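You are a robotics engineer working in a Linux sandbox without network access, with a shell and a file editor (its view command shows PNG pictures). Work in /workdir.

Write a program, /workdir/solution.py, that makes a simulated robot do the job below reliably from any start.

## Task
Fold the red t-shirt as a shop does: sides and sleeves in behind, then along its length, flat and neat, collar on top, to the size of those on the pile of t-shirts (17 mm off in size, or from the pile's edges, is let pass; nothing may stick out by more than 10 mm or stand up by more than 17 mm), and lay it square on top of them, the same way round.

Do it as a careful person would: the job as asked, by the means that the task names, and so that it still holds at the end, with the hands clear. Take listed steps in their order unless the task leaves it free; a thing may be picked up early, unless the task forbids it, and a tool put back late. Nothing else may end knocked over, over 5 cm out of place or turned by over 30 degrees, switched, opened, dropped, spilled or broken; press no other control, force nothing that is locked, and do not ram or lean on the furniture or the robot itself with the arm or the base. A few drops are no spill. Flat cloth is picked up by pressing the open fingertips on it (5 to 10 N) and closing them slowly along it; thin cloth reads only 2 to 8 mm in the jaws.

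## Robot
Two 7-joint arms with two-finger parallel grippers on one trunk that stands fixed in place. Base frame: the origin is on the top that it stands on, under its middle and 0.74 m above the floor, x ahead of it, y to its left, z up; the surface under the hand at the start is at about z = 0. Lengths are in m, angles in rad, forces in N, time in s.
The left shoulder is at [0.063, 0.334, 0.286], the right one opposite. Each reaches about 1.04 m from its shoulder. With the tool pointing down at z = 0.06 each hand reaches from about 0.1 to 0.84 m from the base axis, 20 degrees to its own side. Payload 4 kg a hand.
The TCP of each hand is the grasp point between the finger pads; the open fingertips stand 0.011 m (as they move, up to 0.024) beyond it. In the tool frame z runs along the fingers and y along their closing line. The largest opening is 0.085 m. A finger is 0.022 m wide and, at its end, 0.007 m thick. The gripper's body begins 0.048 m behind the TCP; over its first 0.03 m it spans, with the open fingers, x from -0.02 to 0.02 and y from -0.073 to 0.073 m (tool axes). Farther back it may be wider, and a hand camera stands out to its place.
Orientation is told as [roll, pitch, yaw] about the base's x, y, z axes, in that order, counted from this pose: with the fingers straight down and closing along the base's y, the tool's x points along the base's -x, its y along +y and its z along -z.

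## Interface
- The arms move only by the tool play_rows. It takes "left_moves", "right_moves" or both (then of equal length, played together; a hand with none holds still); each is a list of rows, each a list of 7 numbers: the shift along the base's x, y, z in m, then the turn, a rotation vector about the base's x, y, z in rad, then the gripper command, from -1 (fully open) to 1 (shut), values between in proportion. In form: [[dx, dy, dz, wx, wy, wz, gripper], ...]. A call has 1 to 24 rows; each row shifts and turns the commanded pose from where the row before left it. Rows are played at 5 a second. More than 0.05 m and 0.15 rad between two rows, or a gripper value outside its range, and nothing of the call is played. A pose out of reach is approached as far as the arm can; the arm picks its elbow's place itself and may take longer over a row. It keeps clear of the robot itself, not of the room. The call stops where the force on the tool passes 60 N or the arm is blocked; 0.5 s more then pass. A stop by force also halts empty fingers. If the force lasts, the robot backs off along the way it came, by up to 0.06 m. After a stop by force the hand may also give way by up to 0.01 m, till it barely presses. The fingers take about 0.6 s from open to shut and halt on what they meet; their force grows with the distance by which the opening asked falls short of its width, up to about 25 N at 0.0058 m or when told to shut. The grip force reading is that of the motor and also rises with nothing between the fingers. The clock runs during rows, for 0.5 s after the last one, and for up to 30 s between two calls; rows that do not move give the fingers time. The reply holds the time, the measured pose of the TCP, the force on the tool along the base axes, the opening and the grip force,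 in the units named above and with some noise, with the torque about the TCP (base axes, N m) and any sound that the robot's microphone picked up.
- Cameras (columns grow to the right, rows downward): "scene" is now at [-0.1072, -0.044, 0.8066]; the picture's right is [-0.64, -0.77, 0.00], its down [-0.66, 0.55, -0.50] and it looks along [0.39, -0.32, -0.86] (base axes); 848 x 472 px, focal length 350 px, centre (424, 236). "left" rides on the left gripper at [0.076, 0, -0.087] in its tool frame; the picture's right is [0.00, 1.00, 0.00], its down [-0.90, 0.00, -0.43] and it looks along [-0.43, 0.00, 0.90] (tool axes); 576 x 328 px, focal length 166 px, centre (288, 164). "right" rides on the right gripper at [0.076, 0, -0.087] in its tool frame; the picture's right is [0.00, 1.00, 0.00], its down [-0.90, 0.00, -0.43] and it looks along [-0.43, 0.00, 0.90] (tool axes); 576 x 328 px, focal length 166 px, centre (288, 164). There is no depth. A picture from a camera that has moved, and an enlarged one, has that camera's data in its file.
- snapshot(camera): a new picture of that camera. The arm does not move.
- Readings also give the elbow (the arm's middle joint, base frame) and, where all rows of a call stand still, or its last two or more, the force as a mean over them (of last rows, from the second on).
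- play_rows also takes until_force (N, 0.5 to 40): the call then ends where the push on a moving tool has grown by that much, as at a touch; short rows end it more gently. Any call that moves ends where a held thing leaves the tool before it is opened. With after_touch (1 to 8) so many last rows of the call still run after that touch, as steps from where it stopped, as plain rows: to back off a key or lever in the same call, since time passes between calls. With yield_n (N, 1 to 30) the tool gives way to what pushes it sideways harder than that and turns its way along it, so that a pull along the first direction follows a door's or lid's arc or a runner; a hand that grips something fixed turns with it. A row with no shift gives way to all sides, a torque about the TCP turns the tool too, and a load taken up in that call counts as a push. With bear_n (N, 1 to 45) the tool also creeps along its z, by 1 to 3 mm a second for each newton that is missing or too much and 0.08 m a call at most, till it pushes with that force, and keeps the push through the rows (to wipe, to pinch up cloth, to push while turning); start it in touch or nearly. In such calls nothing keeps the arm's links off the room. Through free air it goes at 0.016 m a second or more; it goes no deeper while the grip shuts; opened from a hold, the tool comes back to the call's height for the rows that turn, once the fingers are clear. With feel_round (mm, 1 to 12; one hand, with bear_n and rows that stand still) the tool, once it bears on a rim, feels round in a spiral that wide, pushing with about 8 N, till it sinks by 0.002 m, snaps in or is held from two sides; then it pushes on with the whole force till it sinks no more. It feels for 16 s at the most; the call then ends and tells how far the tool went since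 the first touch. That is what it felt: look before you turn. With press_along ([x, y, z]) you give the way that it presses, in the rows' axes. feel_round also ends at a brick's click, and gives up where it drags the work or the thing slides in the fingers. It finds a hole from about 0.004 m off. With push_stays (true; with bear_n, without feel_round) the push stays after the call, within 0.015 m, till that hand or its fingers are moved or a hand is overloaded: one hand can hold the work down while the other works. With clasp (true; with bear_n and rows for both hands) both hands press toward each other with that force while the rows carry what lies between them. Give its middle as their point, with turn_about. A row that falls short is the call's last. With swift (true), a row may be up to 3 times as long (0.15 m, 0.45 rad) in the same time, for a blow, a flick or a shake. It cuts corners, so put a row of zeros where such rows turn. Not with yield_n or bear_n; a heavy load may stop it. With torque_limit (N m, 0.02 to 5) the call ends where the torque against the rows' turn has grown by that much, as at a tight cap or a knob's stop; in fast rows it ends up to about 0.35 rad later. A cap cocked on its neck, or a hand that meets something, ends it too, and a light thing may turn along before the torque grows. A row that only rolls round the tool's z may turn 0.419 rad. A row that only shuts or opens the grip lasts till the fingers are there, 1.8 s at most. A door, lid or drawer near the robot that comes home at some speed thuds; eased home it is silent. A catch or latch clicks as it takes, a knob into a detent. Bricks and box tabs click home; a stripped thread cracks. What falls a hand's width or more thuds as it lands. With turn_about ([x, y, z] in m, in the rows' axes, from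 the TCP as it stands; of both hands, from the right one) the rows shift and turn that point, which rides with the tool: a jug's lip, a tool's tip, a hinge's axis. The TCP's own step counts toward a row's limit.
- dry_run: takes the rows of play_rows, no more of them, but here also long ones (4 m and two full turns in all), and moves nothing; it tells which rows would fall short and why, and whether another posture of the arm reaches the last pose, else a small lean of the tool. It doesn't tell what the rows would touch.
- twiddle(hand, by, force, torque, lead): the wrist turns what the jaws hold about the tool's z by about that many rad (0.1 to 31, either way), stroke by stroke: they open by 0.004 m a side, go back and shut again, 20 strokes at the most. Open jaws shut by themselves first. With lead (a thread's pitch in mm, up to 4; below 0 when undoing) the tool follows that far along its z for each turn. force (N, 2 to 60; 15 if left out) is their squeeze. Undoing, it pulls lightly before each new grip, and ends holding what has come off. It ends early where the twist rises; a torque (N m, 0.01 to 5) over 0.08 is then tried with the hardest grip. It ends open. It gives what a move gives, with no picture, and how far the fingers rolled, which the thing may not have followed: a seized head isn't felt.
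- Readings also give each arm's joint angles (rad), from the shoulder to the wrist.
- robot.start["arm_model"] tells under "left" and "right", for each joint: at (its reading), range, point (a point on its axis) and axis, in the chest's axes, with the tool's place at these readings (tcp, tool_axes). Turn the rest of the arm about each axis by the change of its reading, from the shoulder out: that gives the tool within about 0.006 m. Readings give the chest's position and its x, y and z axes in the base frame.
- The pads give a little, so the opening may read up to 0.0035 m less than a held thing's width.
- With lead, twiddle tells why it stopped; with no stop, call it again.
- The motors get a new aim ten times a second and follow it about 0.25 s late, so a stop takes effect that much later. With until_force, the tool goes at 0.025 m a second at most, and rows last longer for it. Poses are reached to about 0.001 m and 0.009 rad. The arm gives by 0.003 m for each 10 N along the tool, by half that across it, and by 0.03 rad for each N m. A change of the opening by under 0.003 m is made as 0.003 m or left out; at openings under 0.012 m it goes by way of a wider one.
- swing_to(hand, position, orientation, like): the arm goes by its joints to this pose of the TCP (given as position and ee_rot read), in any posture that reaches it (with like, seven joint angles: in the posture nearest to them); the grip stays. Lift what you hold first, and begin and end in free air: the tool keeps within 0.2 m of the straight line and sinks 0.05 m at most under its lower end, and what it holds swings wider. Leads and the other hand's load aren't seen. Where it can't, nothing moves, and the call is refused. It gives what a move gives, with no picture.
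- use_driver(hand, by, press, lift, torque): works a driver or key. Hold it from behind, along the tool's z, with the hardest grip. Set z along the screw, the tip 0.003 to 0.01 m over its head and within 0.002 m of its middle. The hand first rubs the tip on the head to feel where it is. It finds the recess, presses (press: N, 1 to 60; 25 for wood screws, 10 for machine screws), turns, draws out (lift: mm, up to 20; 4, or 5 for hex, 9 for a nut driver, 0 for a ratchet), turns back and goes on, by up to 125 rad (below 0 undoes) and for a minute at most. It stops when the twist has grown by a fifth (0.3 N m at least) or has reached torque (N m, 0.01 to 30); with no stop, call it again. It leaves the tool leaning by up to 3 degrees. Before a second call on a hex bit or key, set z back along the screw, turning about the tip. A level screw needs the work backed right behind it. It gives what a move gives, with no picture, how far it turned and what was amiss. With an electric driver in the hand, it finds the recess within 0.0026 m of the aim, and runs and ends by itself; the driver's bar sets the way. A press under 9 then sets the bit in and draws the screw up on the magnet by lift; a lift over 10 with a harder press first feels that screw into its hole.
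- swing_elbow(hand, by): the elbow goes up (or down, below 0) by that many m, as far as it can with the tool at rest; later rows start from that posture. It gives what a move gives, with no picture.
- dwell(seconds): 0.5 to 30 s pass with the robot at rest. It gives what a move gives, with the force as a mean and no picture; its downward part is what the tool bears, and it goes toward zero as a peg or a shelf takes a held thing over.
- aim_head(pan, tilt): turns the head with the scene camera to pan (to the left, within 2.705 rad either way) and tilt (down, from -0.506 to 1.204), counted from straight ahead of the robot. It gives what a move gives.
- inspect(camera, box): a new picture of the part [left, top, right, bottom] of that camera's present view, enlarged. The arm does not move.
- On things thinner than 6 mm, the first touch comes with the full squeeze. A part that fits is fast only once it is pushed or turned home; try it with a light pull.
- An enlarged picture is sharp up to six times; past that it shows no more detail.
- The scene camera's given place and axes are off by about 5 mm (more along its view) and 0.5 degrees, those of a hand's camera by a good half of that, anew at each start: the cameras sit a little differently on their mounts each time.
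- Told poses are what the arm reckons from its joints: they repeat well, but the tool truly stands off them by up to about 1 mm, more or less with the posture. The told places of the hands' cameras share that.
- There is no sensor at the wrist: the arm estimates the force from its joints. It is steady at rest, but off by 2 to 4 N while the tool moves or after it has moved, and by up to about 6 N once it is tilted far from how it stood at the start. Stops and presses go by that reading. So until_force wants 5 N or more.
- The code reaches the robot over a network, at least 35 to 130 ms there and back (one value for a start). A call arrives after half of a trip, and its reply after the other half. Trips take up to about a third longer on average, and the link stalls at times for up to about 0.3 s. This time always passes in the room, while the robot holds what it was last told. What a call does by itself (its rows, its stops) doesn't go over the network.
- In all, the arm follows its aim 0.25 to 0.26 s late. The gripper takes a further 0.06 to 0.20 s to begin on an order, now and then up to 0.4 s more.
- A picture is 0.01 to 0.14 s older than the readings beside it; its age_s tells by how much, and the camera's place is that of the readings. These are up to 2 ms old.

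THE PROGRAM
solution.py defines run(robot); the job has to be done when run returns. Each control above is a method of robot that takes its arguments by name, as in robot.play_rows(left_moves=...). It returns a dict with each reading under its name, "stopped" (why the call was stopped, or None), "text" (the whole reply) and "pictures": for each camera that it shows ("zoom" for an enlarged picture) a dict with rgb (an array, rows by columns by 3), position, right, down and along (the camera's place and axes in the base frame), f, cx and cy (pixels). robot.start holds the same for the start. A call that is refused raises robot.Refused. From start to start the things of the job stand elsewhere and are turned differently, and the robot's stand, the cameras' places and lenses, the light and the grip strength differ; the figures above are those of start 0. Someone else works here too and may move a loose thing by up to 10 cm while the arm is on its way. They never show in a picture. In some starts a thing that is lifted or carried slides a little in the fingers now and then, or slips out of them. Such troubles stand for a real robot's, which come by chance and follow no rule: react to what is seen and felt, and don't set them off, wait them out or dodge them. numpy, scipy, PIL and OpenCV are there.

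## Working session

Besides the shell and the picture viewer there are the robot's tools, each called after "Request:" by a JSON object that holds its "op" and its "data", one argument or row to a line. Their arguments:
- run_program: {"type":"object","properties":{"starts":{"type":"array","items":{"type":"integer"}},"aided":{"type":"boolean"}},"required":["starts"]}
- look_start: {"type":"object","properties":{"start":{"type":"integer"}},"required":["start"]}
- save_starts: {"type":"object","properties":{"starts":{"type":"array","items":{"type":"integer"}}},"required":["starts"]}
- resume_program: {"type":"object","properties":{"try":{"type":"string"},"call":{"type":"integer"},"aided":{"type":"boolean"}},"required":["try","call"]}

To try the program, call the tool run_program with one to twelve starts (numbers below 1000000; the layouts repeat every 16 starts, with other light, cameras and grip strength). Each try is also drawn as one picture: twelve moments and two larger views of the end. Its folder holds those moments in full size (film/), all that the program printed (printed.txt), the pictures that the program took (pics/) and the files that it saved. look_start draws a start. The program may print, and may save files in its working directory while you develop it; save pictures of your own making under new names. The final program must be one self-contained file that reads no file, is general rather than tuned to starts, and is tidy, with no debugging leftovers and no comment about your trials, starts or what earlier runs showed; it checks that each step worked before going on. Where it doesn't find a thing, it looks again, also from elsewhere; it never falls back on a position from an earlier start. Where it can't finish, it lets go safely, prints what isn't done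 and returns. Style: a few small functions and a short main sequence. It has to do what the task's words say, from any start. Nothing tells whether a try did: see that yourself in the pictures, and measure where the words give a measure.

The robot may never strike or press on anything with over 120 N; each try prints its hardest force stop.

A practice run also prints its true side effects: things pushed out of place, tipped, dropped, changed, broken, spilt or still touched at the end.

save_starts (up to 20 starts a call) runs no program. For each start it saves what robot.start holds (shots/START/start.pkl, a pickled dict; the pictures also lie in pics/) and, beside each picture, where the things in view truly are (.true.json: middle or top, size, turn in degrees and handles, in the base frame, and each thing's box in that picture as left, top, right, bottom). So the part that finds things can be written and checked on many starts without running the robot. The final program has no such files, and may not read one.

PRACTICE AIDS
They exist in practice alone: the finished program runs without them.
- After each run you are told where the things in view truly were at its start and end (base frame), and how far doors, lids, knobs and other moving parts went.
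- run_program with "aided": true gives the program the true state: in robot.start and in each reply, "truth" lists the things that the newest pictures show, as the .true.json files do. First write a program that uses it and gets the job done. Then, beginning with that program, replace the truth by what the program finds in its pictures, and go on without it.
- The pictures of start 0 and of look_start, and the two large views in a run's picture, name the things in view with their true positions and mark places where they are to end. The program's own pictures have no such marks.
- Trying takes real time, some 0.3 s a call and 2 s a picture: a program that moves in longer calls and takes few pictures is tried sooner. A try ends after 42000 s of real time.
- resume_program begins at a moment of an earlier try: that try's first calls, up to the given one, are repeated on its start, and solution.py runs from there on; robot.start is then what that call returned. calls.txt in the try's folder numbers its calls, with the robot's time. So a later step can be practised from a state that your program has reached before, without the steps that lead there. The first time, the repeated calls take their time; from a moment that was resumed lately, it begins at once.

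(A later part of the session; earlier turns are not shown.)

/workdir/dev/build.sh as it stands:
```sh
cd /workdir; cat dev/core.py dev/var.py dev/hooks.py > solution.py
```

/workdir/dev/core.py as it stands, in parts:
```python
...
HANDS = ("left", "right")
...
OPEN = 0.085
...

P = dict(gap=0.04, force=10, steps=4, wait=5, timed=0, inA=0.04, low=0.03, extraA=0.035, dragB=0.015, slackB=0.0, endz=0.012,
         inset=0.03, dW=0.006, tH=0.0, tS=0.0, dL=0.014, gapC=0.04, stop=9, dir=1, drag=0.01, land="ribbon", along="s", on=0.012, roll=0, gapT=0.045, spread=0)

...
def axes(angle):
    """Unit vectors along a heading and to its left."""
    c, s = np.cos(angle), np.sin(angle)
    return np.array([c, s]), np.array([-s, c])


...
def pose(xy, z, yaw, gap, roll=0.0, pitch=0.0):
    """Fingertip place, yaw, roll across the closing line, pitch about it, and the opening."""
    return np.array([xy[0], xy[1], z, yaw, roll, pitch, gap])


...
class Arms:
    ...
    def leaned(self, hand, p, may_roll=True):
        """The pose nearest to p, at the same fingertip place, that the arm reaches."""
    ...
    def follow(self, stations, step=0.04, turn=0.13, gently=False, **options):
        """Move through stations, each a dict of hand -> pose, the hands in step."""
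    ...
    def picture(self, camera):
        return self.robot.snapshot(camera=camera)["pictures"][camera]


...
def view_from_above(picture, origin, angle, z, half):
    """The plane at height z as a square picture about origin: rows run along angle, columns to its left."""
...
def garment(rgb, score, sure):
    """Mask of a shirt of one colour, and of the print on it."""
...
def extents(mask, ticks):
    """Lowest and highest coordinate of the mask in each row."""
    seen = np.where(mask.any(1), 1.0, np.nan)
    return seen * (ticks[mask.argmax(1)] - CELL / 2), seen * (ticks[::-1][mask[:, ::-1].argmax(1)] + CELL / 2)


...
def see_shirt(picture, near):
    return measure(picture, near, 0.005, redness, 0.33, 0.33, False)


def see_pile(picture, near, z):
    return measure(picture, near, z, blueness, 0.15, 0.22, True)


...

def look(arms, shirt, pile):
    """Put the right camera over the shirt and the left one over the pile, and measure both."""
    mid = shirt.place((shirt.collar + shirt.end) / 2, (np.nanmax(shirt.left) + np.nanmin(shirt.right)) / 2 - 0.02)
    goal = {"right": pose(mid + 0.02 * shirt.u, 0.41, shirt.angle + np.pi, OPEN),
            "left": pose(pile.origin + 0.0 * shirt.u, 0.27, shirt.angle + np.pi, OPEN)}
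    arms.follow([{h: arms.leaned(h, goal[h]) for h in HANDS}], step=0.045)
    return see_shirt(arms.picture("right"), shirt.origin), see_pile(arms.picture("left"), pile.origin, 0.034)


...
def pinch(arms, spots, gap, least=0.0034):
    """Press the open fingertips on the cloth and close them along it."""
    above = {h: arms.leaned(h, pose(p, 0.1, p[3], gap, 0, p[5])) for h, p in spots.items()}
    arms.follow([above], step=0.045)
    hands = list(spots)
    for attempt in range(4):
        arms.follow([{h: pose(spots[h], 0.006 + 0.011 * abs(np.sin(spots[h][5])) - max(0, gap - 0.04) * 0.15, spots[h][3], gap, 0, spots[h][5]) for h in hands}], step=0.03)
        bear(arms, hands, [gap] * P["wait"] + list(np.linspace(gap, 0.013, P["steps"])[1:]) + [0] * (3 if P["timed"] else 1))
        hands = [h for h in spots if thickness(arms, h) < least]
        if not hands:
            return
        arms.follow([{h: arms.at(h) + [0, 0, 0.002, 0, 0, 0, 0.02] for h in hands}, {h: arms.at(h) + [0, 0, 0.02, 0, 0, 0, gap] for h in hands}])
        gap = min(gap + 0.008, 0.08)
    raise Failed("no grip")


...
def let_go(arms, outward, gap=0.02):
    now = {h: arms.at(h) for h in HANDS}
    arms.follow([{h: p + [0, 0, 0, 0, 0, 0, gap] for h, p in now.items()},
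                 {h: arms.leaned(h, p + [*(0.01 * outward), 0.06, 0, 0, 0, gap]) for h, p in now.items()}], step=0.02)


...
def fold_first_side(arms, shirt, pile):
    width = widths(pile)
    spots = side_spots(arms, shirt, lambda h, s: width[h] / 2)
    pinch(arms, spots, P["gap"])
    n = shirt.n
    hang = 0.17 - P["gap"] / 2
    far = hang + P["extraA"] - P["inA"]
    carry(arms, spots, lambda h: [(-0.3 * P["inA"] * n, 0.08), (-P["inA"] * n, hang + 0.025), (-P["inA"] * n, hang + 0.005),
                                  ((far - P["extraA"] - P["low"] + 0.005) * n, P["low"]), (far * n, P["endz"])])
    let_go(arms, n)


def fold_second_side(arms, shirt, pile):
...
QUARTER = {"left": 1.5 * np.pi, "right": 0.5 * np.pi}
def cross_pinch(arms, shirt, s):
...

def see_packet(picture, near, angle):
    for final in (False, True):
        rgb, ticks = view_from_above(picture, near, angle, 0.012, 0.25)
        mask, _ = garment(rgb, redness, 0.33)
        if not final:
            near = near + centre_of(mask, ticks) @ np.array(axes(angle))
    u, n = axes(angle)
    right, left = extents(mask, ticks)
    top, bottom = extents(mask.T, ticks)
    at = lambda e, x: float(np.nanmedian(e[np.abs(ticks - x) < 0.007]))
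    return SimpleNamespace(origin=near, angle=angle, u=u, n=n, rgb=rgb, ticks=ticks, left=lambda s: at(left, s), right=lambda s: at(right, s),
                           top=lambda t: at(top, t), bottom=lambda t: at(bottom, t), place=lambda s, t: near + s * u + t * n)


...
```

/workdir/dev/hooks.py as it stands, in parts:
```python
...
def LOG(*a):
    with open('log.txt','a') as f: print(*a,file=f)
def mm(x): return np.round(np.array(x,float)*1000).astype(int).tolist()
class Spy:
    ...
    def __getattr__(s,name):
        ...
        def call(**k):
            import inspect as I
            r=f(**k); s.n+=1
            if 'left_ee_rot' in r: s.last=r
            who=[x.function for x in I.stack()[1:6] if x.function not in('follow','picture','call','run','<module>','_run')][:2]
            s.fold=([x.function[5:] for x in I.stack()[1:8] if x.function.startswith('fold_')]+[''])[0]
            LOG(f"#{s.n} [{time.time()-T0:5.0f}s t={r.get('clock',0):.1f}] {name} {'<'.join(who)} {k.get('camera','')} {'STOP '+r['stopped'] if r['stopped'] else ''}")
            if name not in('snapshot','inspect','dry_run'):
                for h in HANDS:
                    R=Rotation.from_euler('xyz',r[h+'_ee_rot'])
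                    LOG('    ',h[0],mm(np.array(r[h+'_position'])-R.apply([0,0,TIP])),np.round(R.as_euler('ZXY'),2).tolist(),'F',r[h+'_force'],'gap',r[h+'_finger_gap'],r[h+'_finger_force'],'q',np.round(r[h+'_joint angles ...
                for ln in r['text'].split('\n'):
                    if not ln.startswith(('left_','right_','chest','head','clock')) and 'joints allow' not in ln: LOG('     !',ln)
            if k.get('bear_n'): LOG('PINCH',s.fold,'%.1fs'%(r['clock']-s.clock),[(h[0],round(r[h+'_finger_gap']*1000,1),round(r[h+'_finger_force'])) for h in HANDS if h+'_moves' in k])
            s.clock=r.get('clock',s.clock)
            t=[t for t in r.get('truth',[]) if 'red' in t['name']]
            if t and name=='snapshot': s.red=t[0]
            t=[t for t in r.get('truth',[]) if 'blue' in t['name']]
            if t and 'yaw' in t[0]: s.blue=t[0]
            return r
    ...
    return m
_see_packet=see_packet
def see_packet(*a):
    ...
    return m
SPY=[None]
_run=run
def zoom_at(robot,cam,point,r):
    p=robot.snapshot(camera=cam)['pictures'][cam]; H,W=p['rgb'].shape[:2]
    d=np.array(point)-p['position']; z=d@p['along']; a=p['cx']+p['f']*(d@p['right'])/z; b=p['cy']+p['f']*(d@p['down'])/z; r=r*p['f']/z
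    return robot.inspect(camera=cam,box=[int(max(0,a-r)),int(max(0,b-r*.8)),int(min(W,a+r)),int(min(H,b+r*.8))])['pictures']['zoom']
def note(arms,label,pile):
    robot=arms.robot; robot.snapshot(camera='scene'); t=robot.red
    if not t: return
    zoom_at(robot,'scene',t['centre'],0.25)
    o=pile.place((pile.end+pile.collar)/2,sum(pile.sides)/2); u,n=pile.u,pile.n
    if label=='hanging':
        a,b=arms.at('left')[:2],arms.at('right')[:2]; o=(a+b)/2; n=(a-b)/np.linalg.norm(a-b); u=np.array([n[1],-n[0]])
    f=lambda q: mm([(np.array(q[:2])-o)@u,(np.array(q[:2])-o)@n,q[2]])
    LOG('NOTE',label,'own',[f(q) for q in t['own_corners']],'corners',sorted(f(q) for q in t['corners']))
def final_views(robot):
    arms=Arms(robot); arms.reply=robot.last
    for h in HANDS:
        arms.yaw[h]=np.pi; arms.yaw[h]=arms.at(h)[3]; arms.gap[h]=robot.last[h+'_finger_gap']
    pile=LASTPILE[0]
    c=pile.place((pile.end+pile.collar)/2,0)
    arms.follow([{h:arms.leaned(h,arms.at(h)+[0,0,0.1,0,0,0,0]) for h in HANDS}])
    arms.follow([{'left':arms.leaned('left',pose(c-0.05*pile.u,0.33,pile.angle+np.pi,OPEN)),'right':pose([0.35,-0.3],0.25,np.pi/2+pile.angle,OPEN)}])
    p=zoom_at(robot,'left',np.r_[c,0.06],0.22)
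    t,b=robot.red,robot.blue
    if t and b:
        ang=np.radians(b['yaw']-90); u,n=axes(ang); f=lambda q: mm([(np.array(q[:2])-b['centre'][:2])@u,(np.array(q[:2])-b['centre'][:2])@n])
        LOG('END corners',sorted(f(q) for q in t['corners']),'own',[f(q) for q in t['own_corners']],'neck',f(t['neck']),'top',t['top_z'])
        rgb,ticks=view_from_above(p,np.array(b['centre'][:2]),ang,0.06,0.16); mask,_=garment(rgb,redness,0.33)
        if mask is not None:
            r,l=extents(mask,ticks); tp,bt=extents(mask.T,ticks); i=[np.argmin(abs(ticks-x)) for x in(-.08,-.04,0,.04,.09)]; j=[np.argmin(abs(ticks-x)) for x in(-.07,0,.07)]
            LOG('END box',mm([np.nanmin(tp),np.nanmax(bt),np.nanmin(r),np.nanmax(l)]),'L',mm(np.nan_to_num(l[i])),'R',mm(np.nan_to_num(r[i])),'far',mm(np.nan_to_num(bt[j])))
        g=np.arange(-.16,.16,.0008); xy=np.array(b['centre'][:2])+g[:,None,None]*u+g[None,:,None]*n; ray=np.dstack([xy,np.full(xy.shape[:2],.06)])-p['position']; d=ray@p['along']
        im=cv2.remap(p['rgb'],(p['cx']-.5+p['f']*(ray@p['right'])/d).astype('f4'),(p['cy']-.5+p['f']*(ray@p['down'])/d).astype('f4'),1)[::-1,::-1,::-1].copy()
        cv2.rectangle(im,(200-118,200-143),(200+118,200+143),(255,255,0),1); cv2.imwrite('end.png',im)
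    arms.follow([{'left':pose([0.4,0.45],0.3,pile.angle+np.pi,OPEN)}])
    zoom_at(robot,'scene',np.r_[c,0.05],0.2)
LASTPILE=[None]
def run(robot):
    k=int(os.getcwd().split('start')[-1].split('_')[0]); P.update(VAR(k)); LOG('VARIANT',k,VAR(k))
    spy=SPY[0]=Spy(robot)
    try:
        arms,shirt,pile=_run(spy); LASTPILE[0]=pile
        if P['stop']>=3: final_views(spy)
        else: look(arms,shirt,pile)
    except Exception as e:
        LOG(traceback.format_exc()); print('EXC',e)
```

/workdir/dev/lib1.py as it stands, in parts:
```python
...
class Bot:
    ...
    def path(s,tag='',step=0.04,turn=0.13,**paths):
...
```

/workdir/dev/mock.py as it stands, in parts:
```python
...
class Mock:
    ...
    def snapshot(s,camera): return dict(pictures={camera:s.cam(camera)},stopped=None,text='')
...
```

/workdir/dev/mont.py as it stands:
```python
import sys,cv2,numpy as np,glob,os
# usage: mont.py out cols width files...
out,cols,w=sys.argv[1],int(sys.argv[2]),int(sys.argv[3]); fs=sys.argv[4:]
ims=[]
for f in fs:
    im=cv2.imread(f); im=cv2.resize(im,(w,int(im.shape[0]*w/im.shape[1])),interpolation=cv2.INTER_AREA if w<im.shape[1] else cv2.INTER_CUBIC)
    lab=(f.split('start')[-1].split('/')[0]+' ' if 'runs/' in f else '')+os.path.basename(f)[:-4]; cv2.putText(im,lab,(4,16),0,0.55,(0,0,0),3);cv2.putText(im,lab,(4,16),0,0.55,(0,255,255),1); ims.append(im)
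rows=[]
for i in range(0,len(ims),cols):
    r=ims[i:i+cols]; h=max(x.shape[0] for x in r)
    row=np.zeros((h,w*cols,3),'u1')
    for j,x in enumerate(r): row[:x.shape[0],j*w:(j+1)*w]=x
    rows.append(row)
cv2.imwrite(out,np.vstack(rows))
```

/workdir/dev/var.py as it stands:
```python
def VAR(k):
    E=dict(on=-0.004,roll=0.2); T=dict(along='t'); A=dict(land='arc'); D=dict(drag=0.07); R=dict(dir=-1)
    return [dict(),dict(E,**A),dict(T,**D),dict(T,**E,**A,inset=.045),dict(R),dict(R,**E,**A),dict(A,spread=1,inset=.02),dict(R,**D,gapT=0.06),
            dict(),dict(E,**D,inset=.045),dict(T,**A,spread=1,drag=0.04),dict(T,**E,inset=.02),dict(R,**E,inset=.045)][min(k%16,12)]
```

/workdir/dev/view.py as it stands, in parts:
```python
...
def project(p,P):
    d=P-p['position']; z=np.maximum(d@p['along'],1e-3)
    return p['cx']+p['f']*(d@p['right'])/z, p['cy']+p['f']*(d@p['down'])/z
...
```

```bash
cd /workdir && ls runs | tr '\n' ' '; echo; for r in 010 011 012; do for d in runs/${r}_*; do echo $d; ls $d/pics | grep -E "zoom.png" | tr '\n' ' '; echo; grep -hE "^(NOTE|END|VARIANT)" $d/log.txt | sed 's/, /,/g' | cut -c1-200; done; done; cat shots/0/pics/000_scene.true.json 2>/dev/null | head -c 2500
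```

```text
002_start1 003_start0 004_start0 004_start11 004_start5 004_start6 004_start7 004_start8 005_start0 005_start1 005_start11 005_start2 005_start3 005_start7 006_start0 006_start1 006_start10 006_start2 006_start3 006_start4 006_start5 006_start6 006_start7 006_start9 007_start0 007_start1 007_start10 007_start2 007_start3 007_start4 007_start5 007_start6 007_start7 007_start9 008_start0 008_start1 008_start10 008_start2 008_start3 008_start4 008_start5 008_start6 008_start7 008_start9 009_start0 009_start1 009_start10 009_start11 009_start2 009_start3 009_start4 009_start5 009_start6 009_start7 009_start8 009_start9 010_start11 011_start11 012_start11 013_start0 013_start1 013_start10 013_start11 013_start2 013_start3 013_start4 013_start5 013_start6 013_start7 013_start8 013_start9 014_start0 014_start1 014_start10 014_start11 014_start13 014_start2 014_start3 014_start4 014_start5 014_start6 014_start7 014_start9 
runs/010_start11
037_zoom.png 041_zoom.png 045_zoom.png 049_zoom.png 053_zoom.png 057_zoom.png 062_zoom.png 
NOTE pinched corners [[-188,-89,1],[-184,98,10],[187,-101,9],[192,96,9]] own [[193,-46,2],[191,40,1],[-117,-44,1],[-119,52,5]] neck [-200,5,2] top 0.024
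NOTE 0.12 corners [[-136,-89,1],[-130,90,9],[123,99,7],[126,-101,6]] own [[128,-44,1],[123,44,2],[-45,-44,1],[-62,45,7]] neck [-144,1,2] top 0.132
NOTE 0.17 corners [[-80,90,7],[-70,-105,2],[77,98,6],[82,-103,6]] own [[81,-46,1],[71,42,2],[29,-14,25],[4,10,13]] neck [-84,-1,2] top 0.187
NOTE 0.2 corners [[-44,-102,19],[-37,100,29],[30,-100,15],[34,90,12]] own [[16,-50,8],[10,45,8],[17,-20,56],[5,12,43]] neck [-29,1,2] top 0.216
NOTE 0.23 corners [[-46,-99,48],[-38,99,58],[23,-98,43],[28,87,40]] own [[7,-50,38],[3,44,37],[10,-20,84],[-4,12,72]] neck [-20,0,29] top 0.245
NOTE 0.28 corners [[-42,-99,98],[-38,98,108],[27,-99,94],[30,88,90]] own [[13,-51,88],[5,44,87],[13,-20,136],[1,11,123]] neck [-16,0,79] top 0.296
NOTE waited corners [[-43,-99,98],[-38,98,108],[27,-99,94],[29,88,90]] own [[12,-51,88],[4,44,87],[13,-20,135],[0,11,123]] neck [-18,1,79] top 0.296
runs/011_start11
040_zoom.png 043_zoom.png 046_zoom.png 049_zoom.png 052_zoom.png 055_zoom.png 058_zoom.png 
NOTE variant 1
NOTE carried corners [[-172,99,95],[-170,-106,88],[-114,85,78],[-109,-100,82]] own [[-125,-51,76],[-143,43,75],[-123,-20,123],[-136,11,110]] neck [-150,1,67] top 0.284
NOTE (-0.14,0.245) corners [[-175,-105,65],[-172,101,72],[-114,87,54],[-113,-99,59]] own [[-129,-50,52],[-142,45,52],[-126,-19,100],[-139,10,86]] neck [-154,2,43] top 0.26
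NOTE (-0.1,0.21) corners [[-145,-111,33],[-140,101,38],[-87,-93,158],[-87,86,175]] own [[-129,-53,22],[-130,48,20],[-102,-22,64],[-119,8,50]] neck [-131,1,10] top 0.224
NOTE (-0.04,0.155) corners [[-142,94,2],[-134,-111,5],[-37,98,100],[-29,-92,127]] own [[-135,-52,15],[-131,45,16],[-99,-23,48],[-125,6,39]] neck [-137,1,3] top 0.171
NOTE (0.03,0.09) corners [[-139,101,20],[-134,-115,20],[32,97,78],[39,-91,83]] own [[-130,-56,26],[-130,49,24],[-94,-24,48],[-118,5,48]] neck [-135,-1,9] top 0.106
NOTE (0.09,0.062) corners [[-95,105,61],[-86,-120,43],[90,95,57],[98,-90,55]] own [[-88,-60,49],[-90,52,51],[-45,-25,47],[-65,5,47]] neck [-108,-1,43] top 0.079
NOTE end corners [[-95,105,61],[-87,-119,42],[103,96,60],[108,-87,70]] own [[-88,-60,49],[-90,52,51],[-45,-25,47],[-66,5,47]] neck [-108,-1,43] top 0.074
runs/012_start11
041_zoom.png 044_zoom.png 047_zoom.png 050_zoom.png 053_zoom.png 
NOTE variant 0
NOTE (-0.19,0.21) corners [[-222,100,36],[-221,-106,30],[-162,87,19],[-160,-99,24]] own [[-176,-51,17],[-189,44,17],[-168,-8,61],[-185,10,51]] neck [-203,2,9] top 0.225
NOTE (-0.08,0.19) corners [[-145,92,11],[-141,-115,20],[-79,95,177],[-70,-93,161]] own [[-136,-58,10],[-135,52,7],[-114,-12,45],[-122,5,36]] neck [-153,-2,2] top 0.205
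NOTE (0.02,0.14) corners [[-128,97,30],[-113,-118,27],[22,97,127],[29,-90,132]] own [[-124,-60,41],[-126,49,38],[-87,-13,47],[-102,3,47]] neck [-134,-5,23] top 0.156
NOTE (0.09,0.062) corners [[-93,98,58],[-82,-119,40],[91,96,58],[97,-91,55]] own [[-87,-61,51],[-87,51,52],[-50,-13,47],[-63,3,47]] neck [-105,-4,43] top 0.079
NOTE end corners [[-93,98,59],[-82,-119,40],[105,96,59],[112,-90,66]] own [[-87,-61,51],[-87,50,52],[-50,-13,47],[-63,3,47]] neck [-105,-4,43] top 0.073
{"time_s": 0.0, "things": [{"name": "red t-shirt", "centre": [0.347, -0.293, 0.002], "corners": [[0.589, -0.142, 0.002], [0.249, -0.033, 0.003], [0.216, -0.537, 0.003], [0.567, -0.474, 0.002]], "top_z": 0.008, "own_corners": [[0.567, -0.474, 0.002], [0.589, -0.142, 0.002], [0.249, -0.033, 0.003], [0.216, -0.537, 0.003]], "lies_open": 1.0, "neck": [0.144, -0.279, 0.002], "box": [294, 145, 485, 309]}, {"name": "folded blue t-shirt", "centre": [0.461, 0.163, 0.031], "size": [0.189, 0.229, 0.021], "yaw": 63.0, "tilt": 0, "foot_top_z": [0.021, 0.042], "box": [154, 245, 239, 342]}, {"name": "folded green t-shirt", "centre": [0.452, 0.159, 0.01], "size": [0.189, 0.229, 0.021], "yaw": 60.0, "tilt": 0, "foot_top_z": [-0.002, 0.022], "box": [163, 251, 247, 345]}]}
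```

```bash
cd /workdir && python3 dev/mont.py /tmp/m.png 4 450 runs/010_start11/pics/0{45,49,53,57}_zoom.png runs/011_start11/pics/0{40,43,46,49,52,55,58}_zoom.png runs/009_start1/pics/047_zoom.png
```

```text
(no output)
```

View /tmp/m.png

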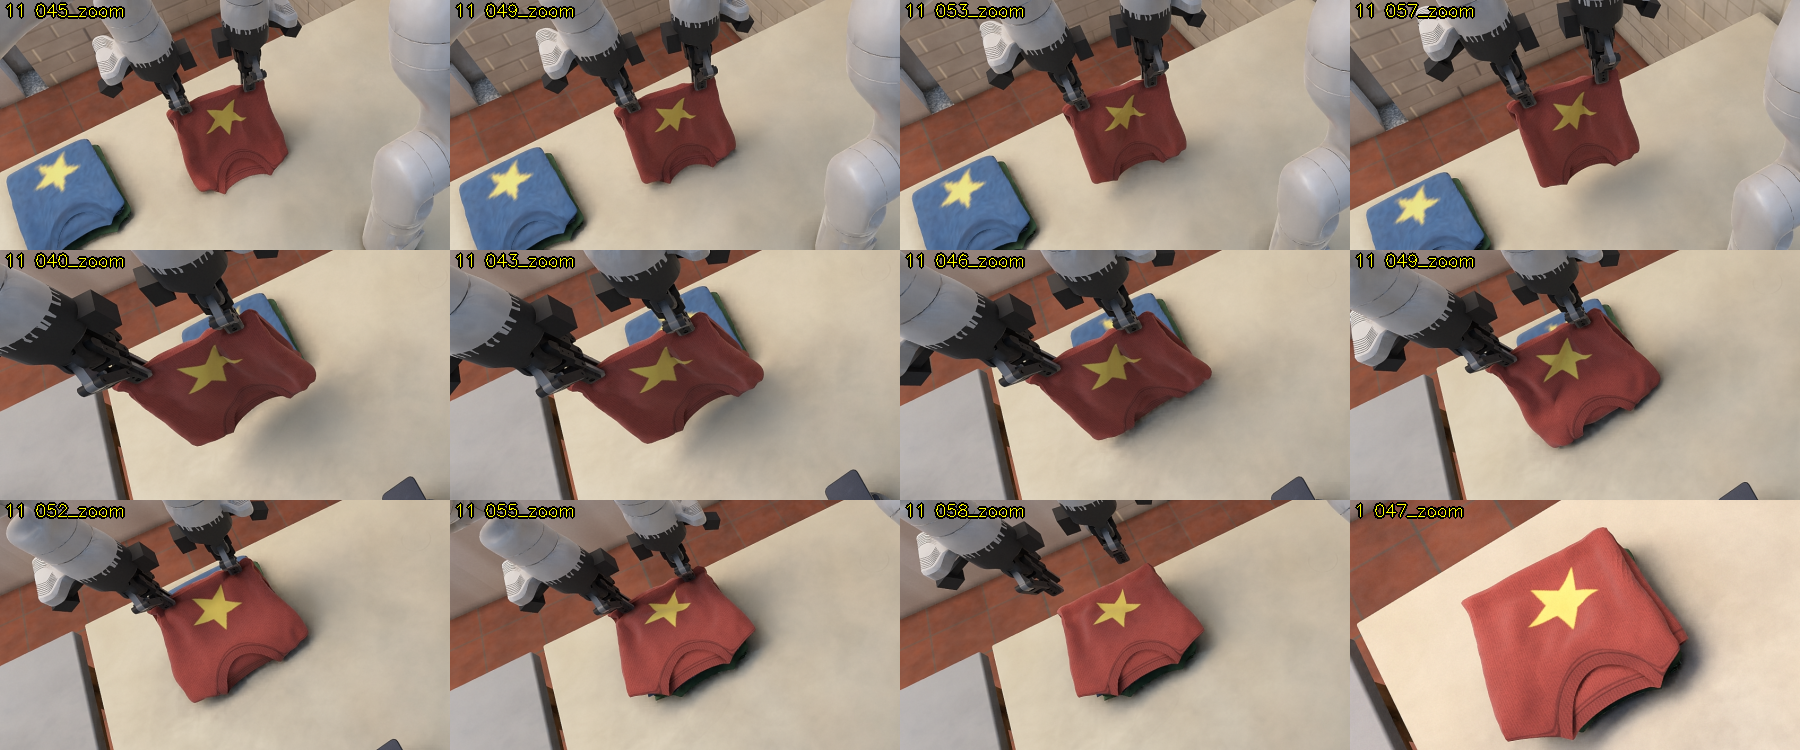

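```bash
cd /workdir && cat > /tmp/p.py <<'E'
import json,cv2,numpy as np,sys,re
sys.path.insert(0,'dev')
from core import *
def load(f):
    j=json.load(open(f+'.json')); 
    return j, cv2.imread(f+'.png')[...,::-1]
j,im=load('runs/014_start0/pics/004_left'); print(j)
tiles=[]
for k in (0,1,2,6):
    j,im=load(f'runs/014_start{k}/pics/004_left')
    T=[t for t in json.load(open(f'shots/{k}/pics/000_scene.true.json'))['things'] if 'blue' in t['name']][0]
    print(T)
    cam={a:np.array(j[a]) if isinstance(j[a],list) else j[a] for a in j}
    print(cam.keys())
E
python3 /tmp/p.py; cat dev/view.py
```

```text
{'position': [0.589, 0.1328, 0.3827], 'right': [-0.0633, -0.998, 0.0039], 'down': [-0.9006, 0.0589, 0.4306], 'along': [-0.43, 0.0238, -0.9025], 'f': 165.5, 'cx': 288.0, 'cy': 164.0, 'age_s': 0.028}
{'name': 'folded blue t-shirt', 'centre': [0.461, 0.163, 0.031], 'size': [0.189, 0.229, 0.021], 'yaw': 63.0, 'tilt': 0, 'foot_top_z': [0.021, 0.042], 'box': [154, 245, 239, 342]}
dict_keys(['position', 'right', 'down', 'along', 'f', 'cx', 'cy', 'age_s'])
import sys,json,cv2,numpy as np,glob,os
def load(f):
    p={k:np.array(v) if isinstance(v,list) else v for k,v in json.load(open(f[:-4]+'.json')).items()}
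    p['rgb']=cv2.imread(f)[...,::-1].copy(); return p
def project(p,P):
    d=P-p['position']; z=np.maximum(d@p['along'],1e-3)
    return p['cx']+p['f']*(d@p['right'])/z, p['cy']+p['f']*(d@p['down'])/z
def ortho(p,x0,x1,y0,y1,z=0.005,res=0.001):
    X,Y=np.meshgrid(np.arange(x1,x0,-res),np.arange(y1,y0,-res),indexing='ij')
    u,v=project(p,np.stack([X,Y,np.full_like(X,z)],-1))
    return cv2.remap(p['rgb'],(u-.5).astype('f4'),(v-.5).astype('f4'),cv2.INTER_CUBIC)
if __name__=='__main__':
    out,cols=sys.argv[1],int(sys.argv[2]); x0,x1,y0,y1,z,res=map(float,sys.argv[3].split(','))
    ims=[]
    for f in sys.argv[4:]:
        im=ortho(load(f),x0,x1,y0,y1,z,res)[...,::-1].copy()
        for x in np.arange(np.ceil(x0*10)/10,x1,0.1):
            for y in np.arange(np.ceil(y0*10)/10,y1,0.1): cv2.drawMarker(im,(int((y1-y)/res),int((x1-x)/res)),(255,255,0),0,5,1)
        t=f.split('/')[1]+' '+os.path.basename(f)[:-4]
        cv2.putText(im,t,(4,14),0,0.45,(0,0,0),3);cv2.putText(im,t,(4,14),0,0.45,(0,255,255),1); ims.append(im)
    while len(ims)%cols: ims.append(np.zeros_like(ims[0]))
    cv2.imwrite(out,np.vstack([np.hstack(ims[i:i+cols]) for i in range(0,len(ims),cols)]))Traceback (most recent call last):
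  File "/tmp/p.py", line 10, in <module>
    j,im=load(f'runs/014_start{k}/pics/004_left')
         ~~~~^^^^^^^^^^^^^^^^^^^^^^^^^^^^^^^^^^^^
  File "/tmp/p.py", line 5, in load
    j=json.load(open(f+'.json'));
                ~~~~^^^^^^^^^^^
FileNotFoundError: [Errno 2] No such file or directory: 'runs/014_start1/pics/004_left.json'
```

```bash
cd /workdir && cat > /tmp/p.py <<'E'
import json,cv2,numpy as np,sys,glob
sys.path.insert(0,'dev')
from view import *
tiles=[]
for k in (0,1,2,6):
    f=sorted(glob.glob(f'runs/014_start{k}/pics/*_left.png'))[1]; p=load(f)
    Ts=json.load(open(f'shots/{k}/pics/000_scene.true.json'))['things']
    T=[t for t in Ts if 'blue' in t['name']][0]; G=[t for t in Ts if 'green' in t['name']][0]
    print(k,T['centre'],T['size'],T['yaw'],G['centre'],G['size'],G['yaw'],p['position'],p['f'])
    a=np.radians(T['yaw']-90); u=np.array([np.cos(a),np.sin(a)]); n=np.array([-u[1],u[0]])
    g=np.arange(.15,-.15,-.0007); xy=np.array(T['centre'][:2])+g[:,None,None]*u+g[None,:,None]*n
    U,V=project(p,np.dstack([xy,np.full(xy.shape[:2],.034)]))
    im=cv2.remap(p['rgb'],(U-.5).astype('f4'),(V-.5).astype('f4'),cv2.INTER_CUBIC)[...,::-1].copy()
    c=.15/.0007; cv2.rectangle(im,(int(c-.0945/.0007),int(c-.1145/.0007)),(int(c+.0945/.0007),int(c+.1145/.0007)),(0,255,255),1)
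    tiles.append(im)
cv2.imwrite('/tmp/m.png',np.hstack(tiles))
E
python3 /tmp/p.py
```

```text
0 [0.461, 0.163, 0.031] [0.189, 0.229, 0.021] 63.0 [0.452, 0.159, 0.01] [0.189, 0.229, 0.021] 60.0 [0.589  0.1328 0.3827] 165.5
1 [0.414, 0.156, 0.031] [0.189, 0.229, 0.021] 83.0 [0.404, 0.16, 0.01] [0.189, 0.229, 0.021] 80.0 [0.5501 0.1592 0.3805] 165.5
2 [0.335, 0.178, 0.031] [0.189, 0.229, 0.021] 119.0 [0.329, 0.174, 0.01] [0.189, 0.229, 0.021] 117.0 [0.4484 0.2162 0.3813] 165.5
6 [0.368, 0.201, 0.031] [0.189, 0.229, 0.021] 120.0 [0.362, 0.196, 0.01] [0.189, 0.229, 0.021] 118.0 [0.4727 0.2174 0.3812] 165.5
```

View /tmp/m.png

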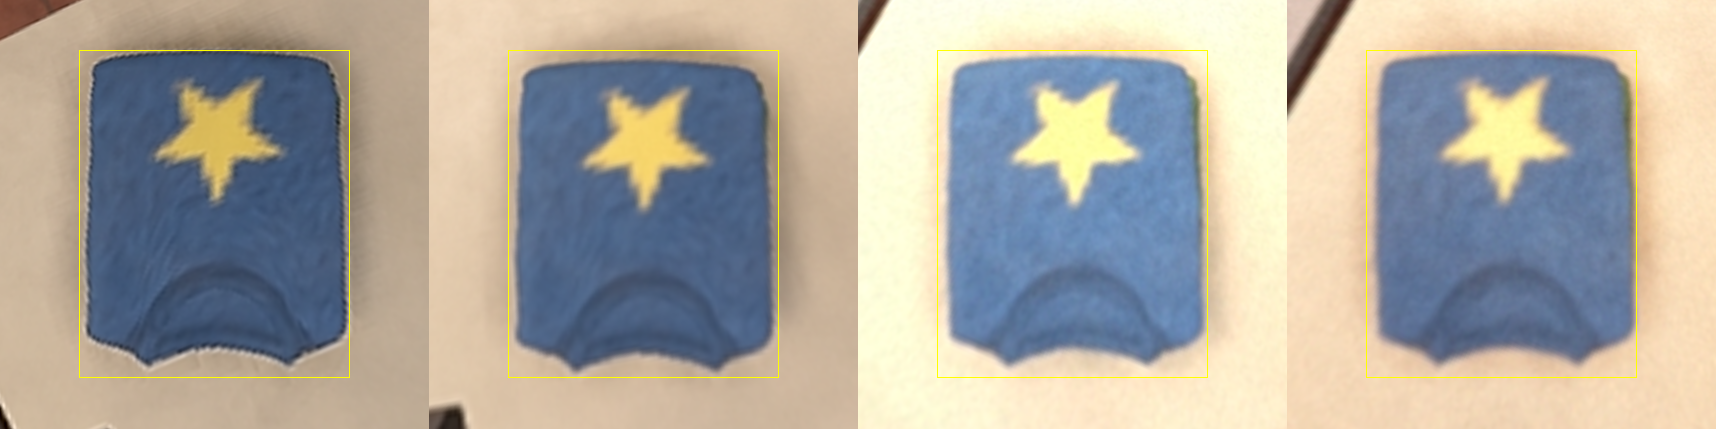

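```bash
cd /workdir && cp dev/core.py dev/core_014.py && cp dev/hooks.py dev/hooks_014.py && python3 - <<'E'
s=open('dev/core.py').read()
a=s.index('def see_packet'); 
s=s[:a]+'''def pile_frame(pile):
    centre = pile.place((pile.end + pile.collar) / 2, sum(pile.sides) / 2)
    return lambda s, t: centre + s * pile.u + t * pile.n


def see_packet(picture, pile):
    rgb, ticks = view_from_above(picture, pile_frame(pile)(0, 0), pile.angle, 0.055, 0.2)
    mask, star = garment(rgb, redness, 0.33)
    right, left = extents(mask, ticks)
    top, bottom = extents(mask.T, ticks)
    return SimpleNamespace(rgb=rgb, ticks=ticks, left=left, right=right, top=top, bottom=bottom)


def over_pile(arms, pile):
    return arms.leaned("left", pose(pile_frame(pile)(0, -0.076), 0.27, pile.angle + QUARTER["left"], OPEN))


def look_at_packet(arms, pile):
    arms.follow([{h: arms.leaned(h, pose(arms.at(h), 0.16, arms.at(h)[3], OPEN, 0, -0.2)) for h in HANDS},
                 {"left": over_pile(arms, pile),
                  "right": arms.leaned("right", pose(pile_frame(pile)(0, -0.33), 0.25, pile.angle + QUARTER["right"], OPEN))}], step=0.045)
    return see_packet(arms.picture("left"), pile)


SIDE = {"left": 1, "right": -1}


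def fold_onto_pile(arms, shirt, pile):
    length = pile.end - pile.collar
    s = shirt.collar + length + P["dL"]
    spots, half = cross_pinch(arms, shirt, s)
    top, place = 0.042, pile_frame(pile)
    hang = length - P["gapC"] / 2 + 0.005
    centre = (spots["left"][:2] + spots["right"][:2]) / 2

    def held(centre, angle, z, slack):
        return {h: arms.leaned(h, pose(centre + SIDE[h] * (half - slack * P["delta"] / 2) * axes(angle)[1], z, angle + QUARTER[h], 0, 0,
                                       spots[h][5] - slack * P["beta"])) for h in HANDS}
    arms.follow([held(centre, shirt.angle, 0.04, 0), held(centre, shirt.angle, 0.13, 1), held(centre, shirt.angle, hang + top + 0.03, 1)], step=0.025, gently=True)
    note(arms, "hanging", pile)
    end = length / 2 - P["back"]
    start = end - hang + 0.01 - P["drag"]
    arms.follow([held(place(start, 0), pile.angle, hang + top + 0.03, 1)], step=0.025, turn=0.07, gently=True)
    note(arms, "carried", pile)
    arms.follow([held(place(start, 0), pile.angle, top + hang + 0.005, 1), held(place(start + 0.035, 0), pile.angle, top + hang - 0.02, 1),
                 held(place(end - 0.11, 0), pile.angle, top + 0.125, 1), held(place(end - 0.025, 0), pile.angle, top + 0.04, 0),
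                 held(place(end, 0), pile.angle, top + 0.02, 0)], step=0.025, gently=True)
    let_go(arms, pile.u, P["gapC"] / 2)


def square_up(arms, pile, s, width):
    place, top = pile_frame(pile), 0.042

    def beside(t, z):
        return {h: arms.leaned(h, pose(place(s, SIDE[h] * (t + 0.011)), z, pile.angle + QUARTER[h], P["sqgap"], 0, -0.05)) for h in HANDS}
    low = top + P["sqz"] - 0.06 * P["sqgap"]
    arms.follow([beside(0.135, 0.16), beside(0.135, low - 0.008)], step=0.045)
    arms.follow([beside(0.11, low - 0.008), beside(0.095, low), beside(width / 2, low), beside(width / 2, low)], step=0.01)
    note(arms, "squeezed", pile)
    arms.follow([beside(0.115, low), beside(0.12, 0.1)], step=0.015)


def note(*a):
    pass


def run(robot):
    arms = Arms(robot)
    scene = robot.start["pictures"]["scene"]
    shirt = see_shirt(scene, np.array([0.35, -0.25]))
    pile = see_pile(scene, np.array([0.35, 0.15]), 0.034)
    shirt, pile = look(arms, shirt, pile)
    fold_first_side(arms, shirt, pile)
    shirt, pile = look(arms, shirt, pile)
    fold_second_side(arms, shirt, pile)
    shirt, pile = look(arms, shirt, pile, True)
    fold_onto_pile(arms, shirt, pile)
    look_at_packet(arms, pile)
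    square_up(arms, pile, -0.06, P["sqw"])
    look_at_packet(arms, pile)
    square_up(arms, pile, -0.06 + P["sq2"], P["sqw"])
    look_at_packet(arms, pile)
    return arms, shirt, pile
'''
s=s.replace('def look(arms, shirt, pile):','def look(arms, shirt, pile, last=False):')
s=s.replace('''    arms.follow([{h: arms.leaned(h, goal[h]) for h in HANDS}], step=0.045)
    return see_shirt''','''    if last:
        goal["left"] = over_pile(arms, pile)
    arms.follow([{h: arms.leaned(h, goal[h]) for h in HANDS}], step=0.045)
    return see_shirt''')
s=s.replace('''P = dict(gap=0.04''','''P = dict(delta=0.0, beta=0.0, back=0.018, sqgap=0.05, sqz=0.003, sqw=0.15, sq2=0.0, offA=0.006, gap=0.04''')
s=s.replace('lambda h, s: width[h] / 2)','lambda h, s: width[h] / 2 - P["offA"])')
s=s.replace('inset=0.03, dW=0.006, tH=0.0','inset=0.035, dW=0.008, tH=0.01')
s=s.replace('0.006 + 0.011 * abs(np.sin(spots[h][5])) - max(0, gap - 0.04) * 0.15','0.008 + 0.011 * abs(np.sin(spots[h][5])) - max(0, gap - 0.04) * 0.1')
open('dev/core.py','w').write(s)

h=open('dev/hooks.py').read()
a=h.index('_see_packet=see_packet'); b=h.index('SPY=[None]')
h=h[:a]+'''_see_packet=see_packet; NP=[0]
def see_packet(picture,pile):
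    m=_see_packet(picture,pile); robot=SPY[0]; NP[0]+=1; t,b=robot.red,robot.blue
    at=lambda e,x: np.nan_to_num(e[np.argmin(abs(m.ticks-x))]); xs=(-.085,-.06,-.02,.02,.06,.095)
    LOG('END',NP[0],'box',mm([np.nanmin(m.top),np.nanmax(m.bottom),np.nanmin(m.right),np.nanmax(m.left)]),'W',mm(np.nanmax(m.left)-np.nanmin(m.right)),'L',mm([at(m.left,x) for x in xs]),'R',mm([at(m.right,x) for x in xs]))
    c=pile_frame(pile)(0,0); u,n=pile.u,pile.n
    if t:
        f=lambda q: mm([(np.array(q[:2])-c)@u,(np.array(q[:2])-c)@n])
        LOG('END   corners',sorted(f(q) for q in t['corners']),'own',[f(q) for q in t['own_corners']],'neck',f(t['neck']),'top',t['top_z'])
    p=zoom_at(robot,'left',np.r_[c,0.06],0.22)
    g=np.arange(-.16,.16,.0008); xy=c+g[:,None,None]*u+g[None,:,None]*n; ray=np.dstack([xy,np.full(xy.shape[:2],.055)])-p['position']; d=ray@p['along']
    im=cv2.remap(p['rgb'],(p['cx']-.5+p['f']*(ray@p['right'])/d).astype('f4'),(p['cy']-.5+p['f']*(ray@p['down'])/d).astype('f4'),1)[::-1,::-1,::-1].copy()
    cv2.rectangle(im,(200-118,200-143),(200+118,200+143),(255,255,0),1); cv2.imwrite(f'end{NP[0]}.png',im)
    return m
'''+h[b:]
h=h.replace("def zoom_at(robot,cam,point,r):\n    p=robot.snapshot(camera=cam)['pictures'][cam];","def zoom_at(robot,cam,point,r):\n    p=robot.pic[cam];")
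h=h.replace("            if 'left_ee_rot' in r: s.last=r\n","            if 'left_ee_rot' in r: s.last=r\n            if name=='snapshot': s.pic=r['pictures']\n")
h=h.replace("if label=='hanging':","if label in('hanging','carried'):")
a=h.index('def final_views'); b=h.index('LASTPILE=[None]')
h=h[:a]+'''def final_views(robot,arms,pile):
    arms.follow([{'left':pose([0.4,0.45],0.3,arms.at('left')[3],OPEN),'right':pose([0.4,-0.4],0.3,arms.at('right')[3],OPEN)}])
    robot.snapshot(camera='scene'); cv2.imwrite('side.png',zoom_at(robot,'scene',np.r_[pile_frame(pile)(0,0),0.05],0.2)['rgb'][...,::-1])
'''+h[b:]
h=h.replace("        if P['stop']>=3: final_views(spy)\n        else: look(arms,shirt,pile)\n","        final_views(spy,arms,pile)\n")
h=h.replace("    zoom_at(robot,'scene',t['centre'],0.25)\n","    NN[0]+=1; cv2.imwrite(f'note{NN[0]}.png',zoom_at(robot,'scene',t['centre'],0.25)['rgb'][...,::-1])\n").replace("SPY=[None]","SPY=[None]; NN=[0]")
open('dev/hooks.py','w').write(h)
open('dev/var.py','w').write('''def VAR(k):
    H=[dict(),dict(delta=.03),dict(delta=.06,beta=.15,inset=.03),dict(delta=.005,beta=.3),dict(delta=.03,beta=.3),dict(gapC=.07),dict(gapC=.07,delta=.03,beta=.2),
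       dict(delta=.015,beta=.15),dict(delta=.03,beta=.1),dict(delta=.02,beta=.45),dict(delta=.045,beta=.2),dict(delta=.03,beta=.3)][k%16%12]
    S=[dict(),dict(sqw=.13),dict(sqgap=0,sq2=.05),dict(sqz=.012),dict(sqw=.165),dict(sqgap=.08,sq2=.08)][k%16%6]
    return dict(H,**S)
''')
E
cat dev/mock.py; bash dev/build.sh; python3 dev/mock.py 0 5 8 2>&1 | tail -20
```

```text
"""Kinematic smoke test: pictures are the start's scene picture warped through the table plane."""
import pickle,sys,os,numpy as np,cv2,runpy
from scipy.spatial.transform import Rotation as R
class Refused(Exception): pass
class Mock:
    Refused=Refused
    def __init__(s,k):
        s.start=pickle.load(open(f'/workdir/shots/{k}/start.pkl','rb')); s.t=0
        s.p={h:np.array(s.start[h+'_position']) for h in('left','right')}; s.R={h:R.identity() for h in s.p}; s.g={h:0.085 for h in s.p}
    def rep(s,pics={}):
        r=dict(s.start); r['pictures']=pics; r['clock']=s.t; r['text']=''
        for h in s.p: r[h+'_position']=s.p[h].tolist(); r[h+'_ee_rot']=s.R[h].as_euler('xyz').tolist(); r[h+'_finger_gap']=max(s.g[h],0.0045); r[h+'_finger_force']=7.
        return r
    def play_rows(s,left_moves=None,right_moves=None,**k):
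        for h,rows in(('left',left_moves),('right',right_moves)):
            if rows is None: continue
            assert 1<=len(rows)<=24
            for r in rows:
                assert np.linalg.norm(r[:3])<=0.05 and (np.linalg.norm(r[3:6])<=0.15 or (np.linalg.norm(r[:3])<1e-6 and np.linalg.norm(r[3:6])<0.419)) and abs(r[6])<=1,r
                s.p[h]=s.p[h]+r[:3]; s.R[h]=R.from_rotvec(r[3:6])*s.R[h]; s.g[h]=(1-r[6])/2*0.085
        s.t+=0.5+0.2*len(left_moves or right_moves); return s.rep()
    def swing_to(s,hand,position,orientation,like=None):
        s.p[hand]=np.array(position); s.R[hand]=R.from_euler('xyz',orientation); return s.rep()
    def swing_elbow(s,**k): return s.rep()
    def dwell(s,**k): return s.rep()
    def aim_head(s,**k): return s.rep()
    def dry_run(s,**k): return s.rep()
    def cam(s,c):
        sc=s.start['pictures']['scene']
        if c=='scene': return sc
        M=s.R[c].as_matrix()@np.diag([-1,1,-1.])
        p=dict(position=s.p[c]+M@[.076,0,-.087],right=M@[0,1,0],down=M@[-.9028,0,-.4301],along=M@[-.4301,0,.9028],f=166.,cx=288.,cy=164.)
        u,v=np.meshgrid(np.arange(576)+.5,np.arange(328)+.5)
        d=p['along']+((u-288)/166)[...,None]*p['right']+((v-164)/166)[...,None]*p['down']
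        X=p['position']+d*((0.005-p['position'][2])/np.minimum(d[...,2],-1e-3))[...,None]-sc['position']; z=np.maximum(X@sc['along'],1e-3)
        p['rgb']=cv2.remap(sc['rgb'],(sc['cx']-.5+sc['f']*(X@sc['right'])/z).astype('f4'),(sc['cy']-.5+sc['f']*(X@sc['down'])/z).astype('f4'),1)
        return p
    def snapshot(s,camera): return dict(pictures={camera:s.cam(camera)},stopped=None,text='')
    def inspect(s,camera,box): return dict(pictures={'zoom':s.cam(camera)},stopped=None,text='')
for k in map(int,sys.argv[1:]):
    d=f'/tmp/mock_start{k}'; os.makedirs(d,exist_ok=True); os.chdir(d)
    if os.path.exists('log.txt'): os.remove('log.txt')
    m=Mock(k%16); runpy.run_path('/workdir/solution.py')['run'](m); print(k,'done t=%.0f'%m.t)
EXC 'NoneType' object has no attribute 'any'
0 done t=61
5 done t=80
8 done t=82
```

```bash
cd /workdir && grep -vE "^    [ ]*[lr] " /tmp/mock_start5/log.txt | cut -c1-150 | tail -42
```

```text
     ! 
#25 [    1s t=0.0] snapshot note<fold_onto_pile scene 
#26 [    1s t=52.9] play_rows fold_onto_pile  
     ! 
#27 [    1s t=0.0] snapshot note<fold_onto_pile scene 
#28 [    1s t=56.8] play_rows fold_onto_pile  
     ! 
#29 [    2s t=58.3] play_rows let_go<fold_onto_pile  
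     ! 
#30 [    2s t=60.2] play_rows look_at_packet  
     ! 
#31 [    2s t=0.0] snapshot look_at_packet left 
END 1 box [-201, -129, -201, -77] W 124 L [0, 0, 0, 0, 0, 0] R [0, 0, 0, 0, 0, 0]
#32 [    2s t=0.0] inspect zoom_at<see_packet left 
#33 [    2s t=62.5] play_rows square_up  
     ! 
#34 [    2s t=64.8] play_rows square_up  
     ! 
#35 [    2s t=0.0] snapshot note<square_up scene 
#36 [    2s t=66.9] play_rows square_up  
     ! 
#37 [    2s t=69.0] play_rows look_at_packet  
     ! 
#38 [    2s t=0.0] snapshot look_at_packet left 
END 2 box [-201, -129, -201, -77] W 124 L [0, 0, 0, 0, 0, 0] R [0, 0, 0, 0, 0, 0]
#39 [    2s t=0.0] inspect zoom_at<see_packet left 
#40 [    2s t=71.3] play_rows square_up  
     ! 
#41 [    2s t=73.6] play_rows square_up  
     ! 
#42 [    2s t=0.0] snapshot note<square_up scene 
#43 [    2s t=75.7] play_rows square_up  
     ! 
#44 [    2s t=77.8] play_rows look_at_packet  
     ! 
#45 [    2s t=0.0] snapshot look_at_packet left 
END 3 box [-201, -129, -201, -77] W 124 L [0, 0, 0, 0, 0, 0] R [0, 0, 0, 0, 0, 0]
#46 [    2s t=0.0] inspect zoom_at<see_packet left 
#47 [    2s t=80.5] play_rows final_views  
     ! 
#48 [    2s t=0.0] snapshot final_views scene 
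#49 [    2s t=0.0] inspect zoom_at<final_views scene 
```

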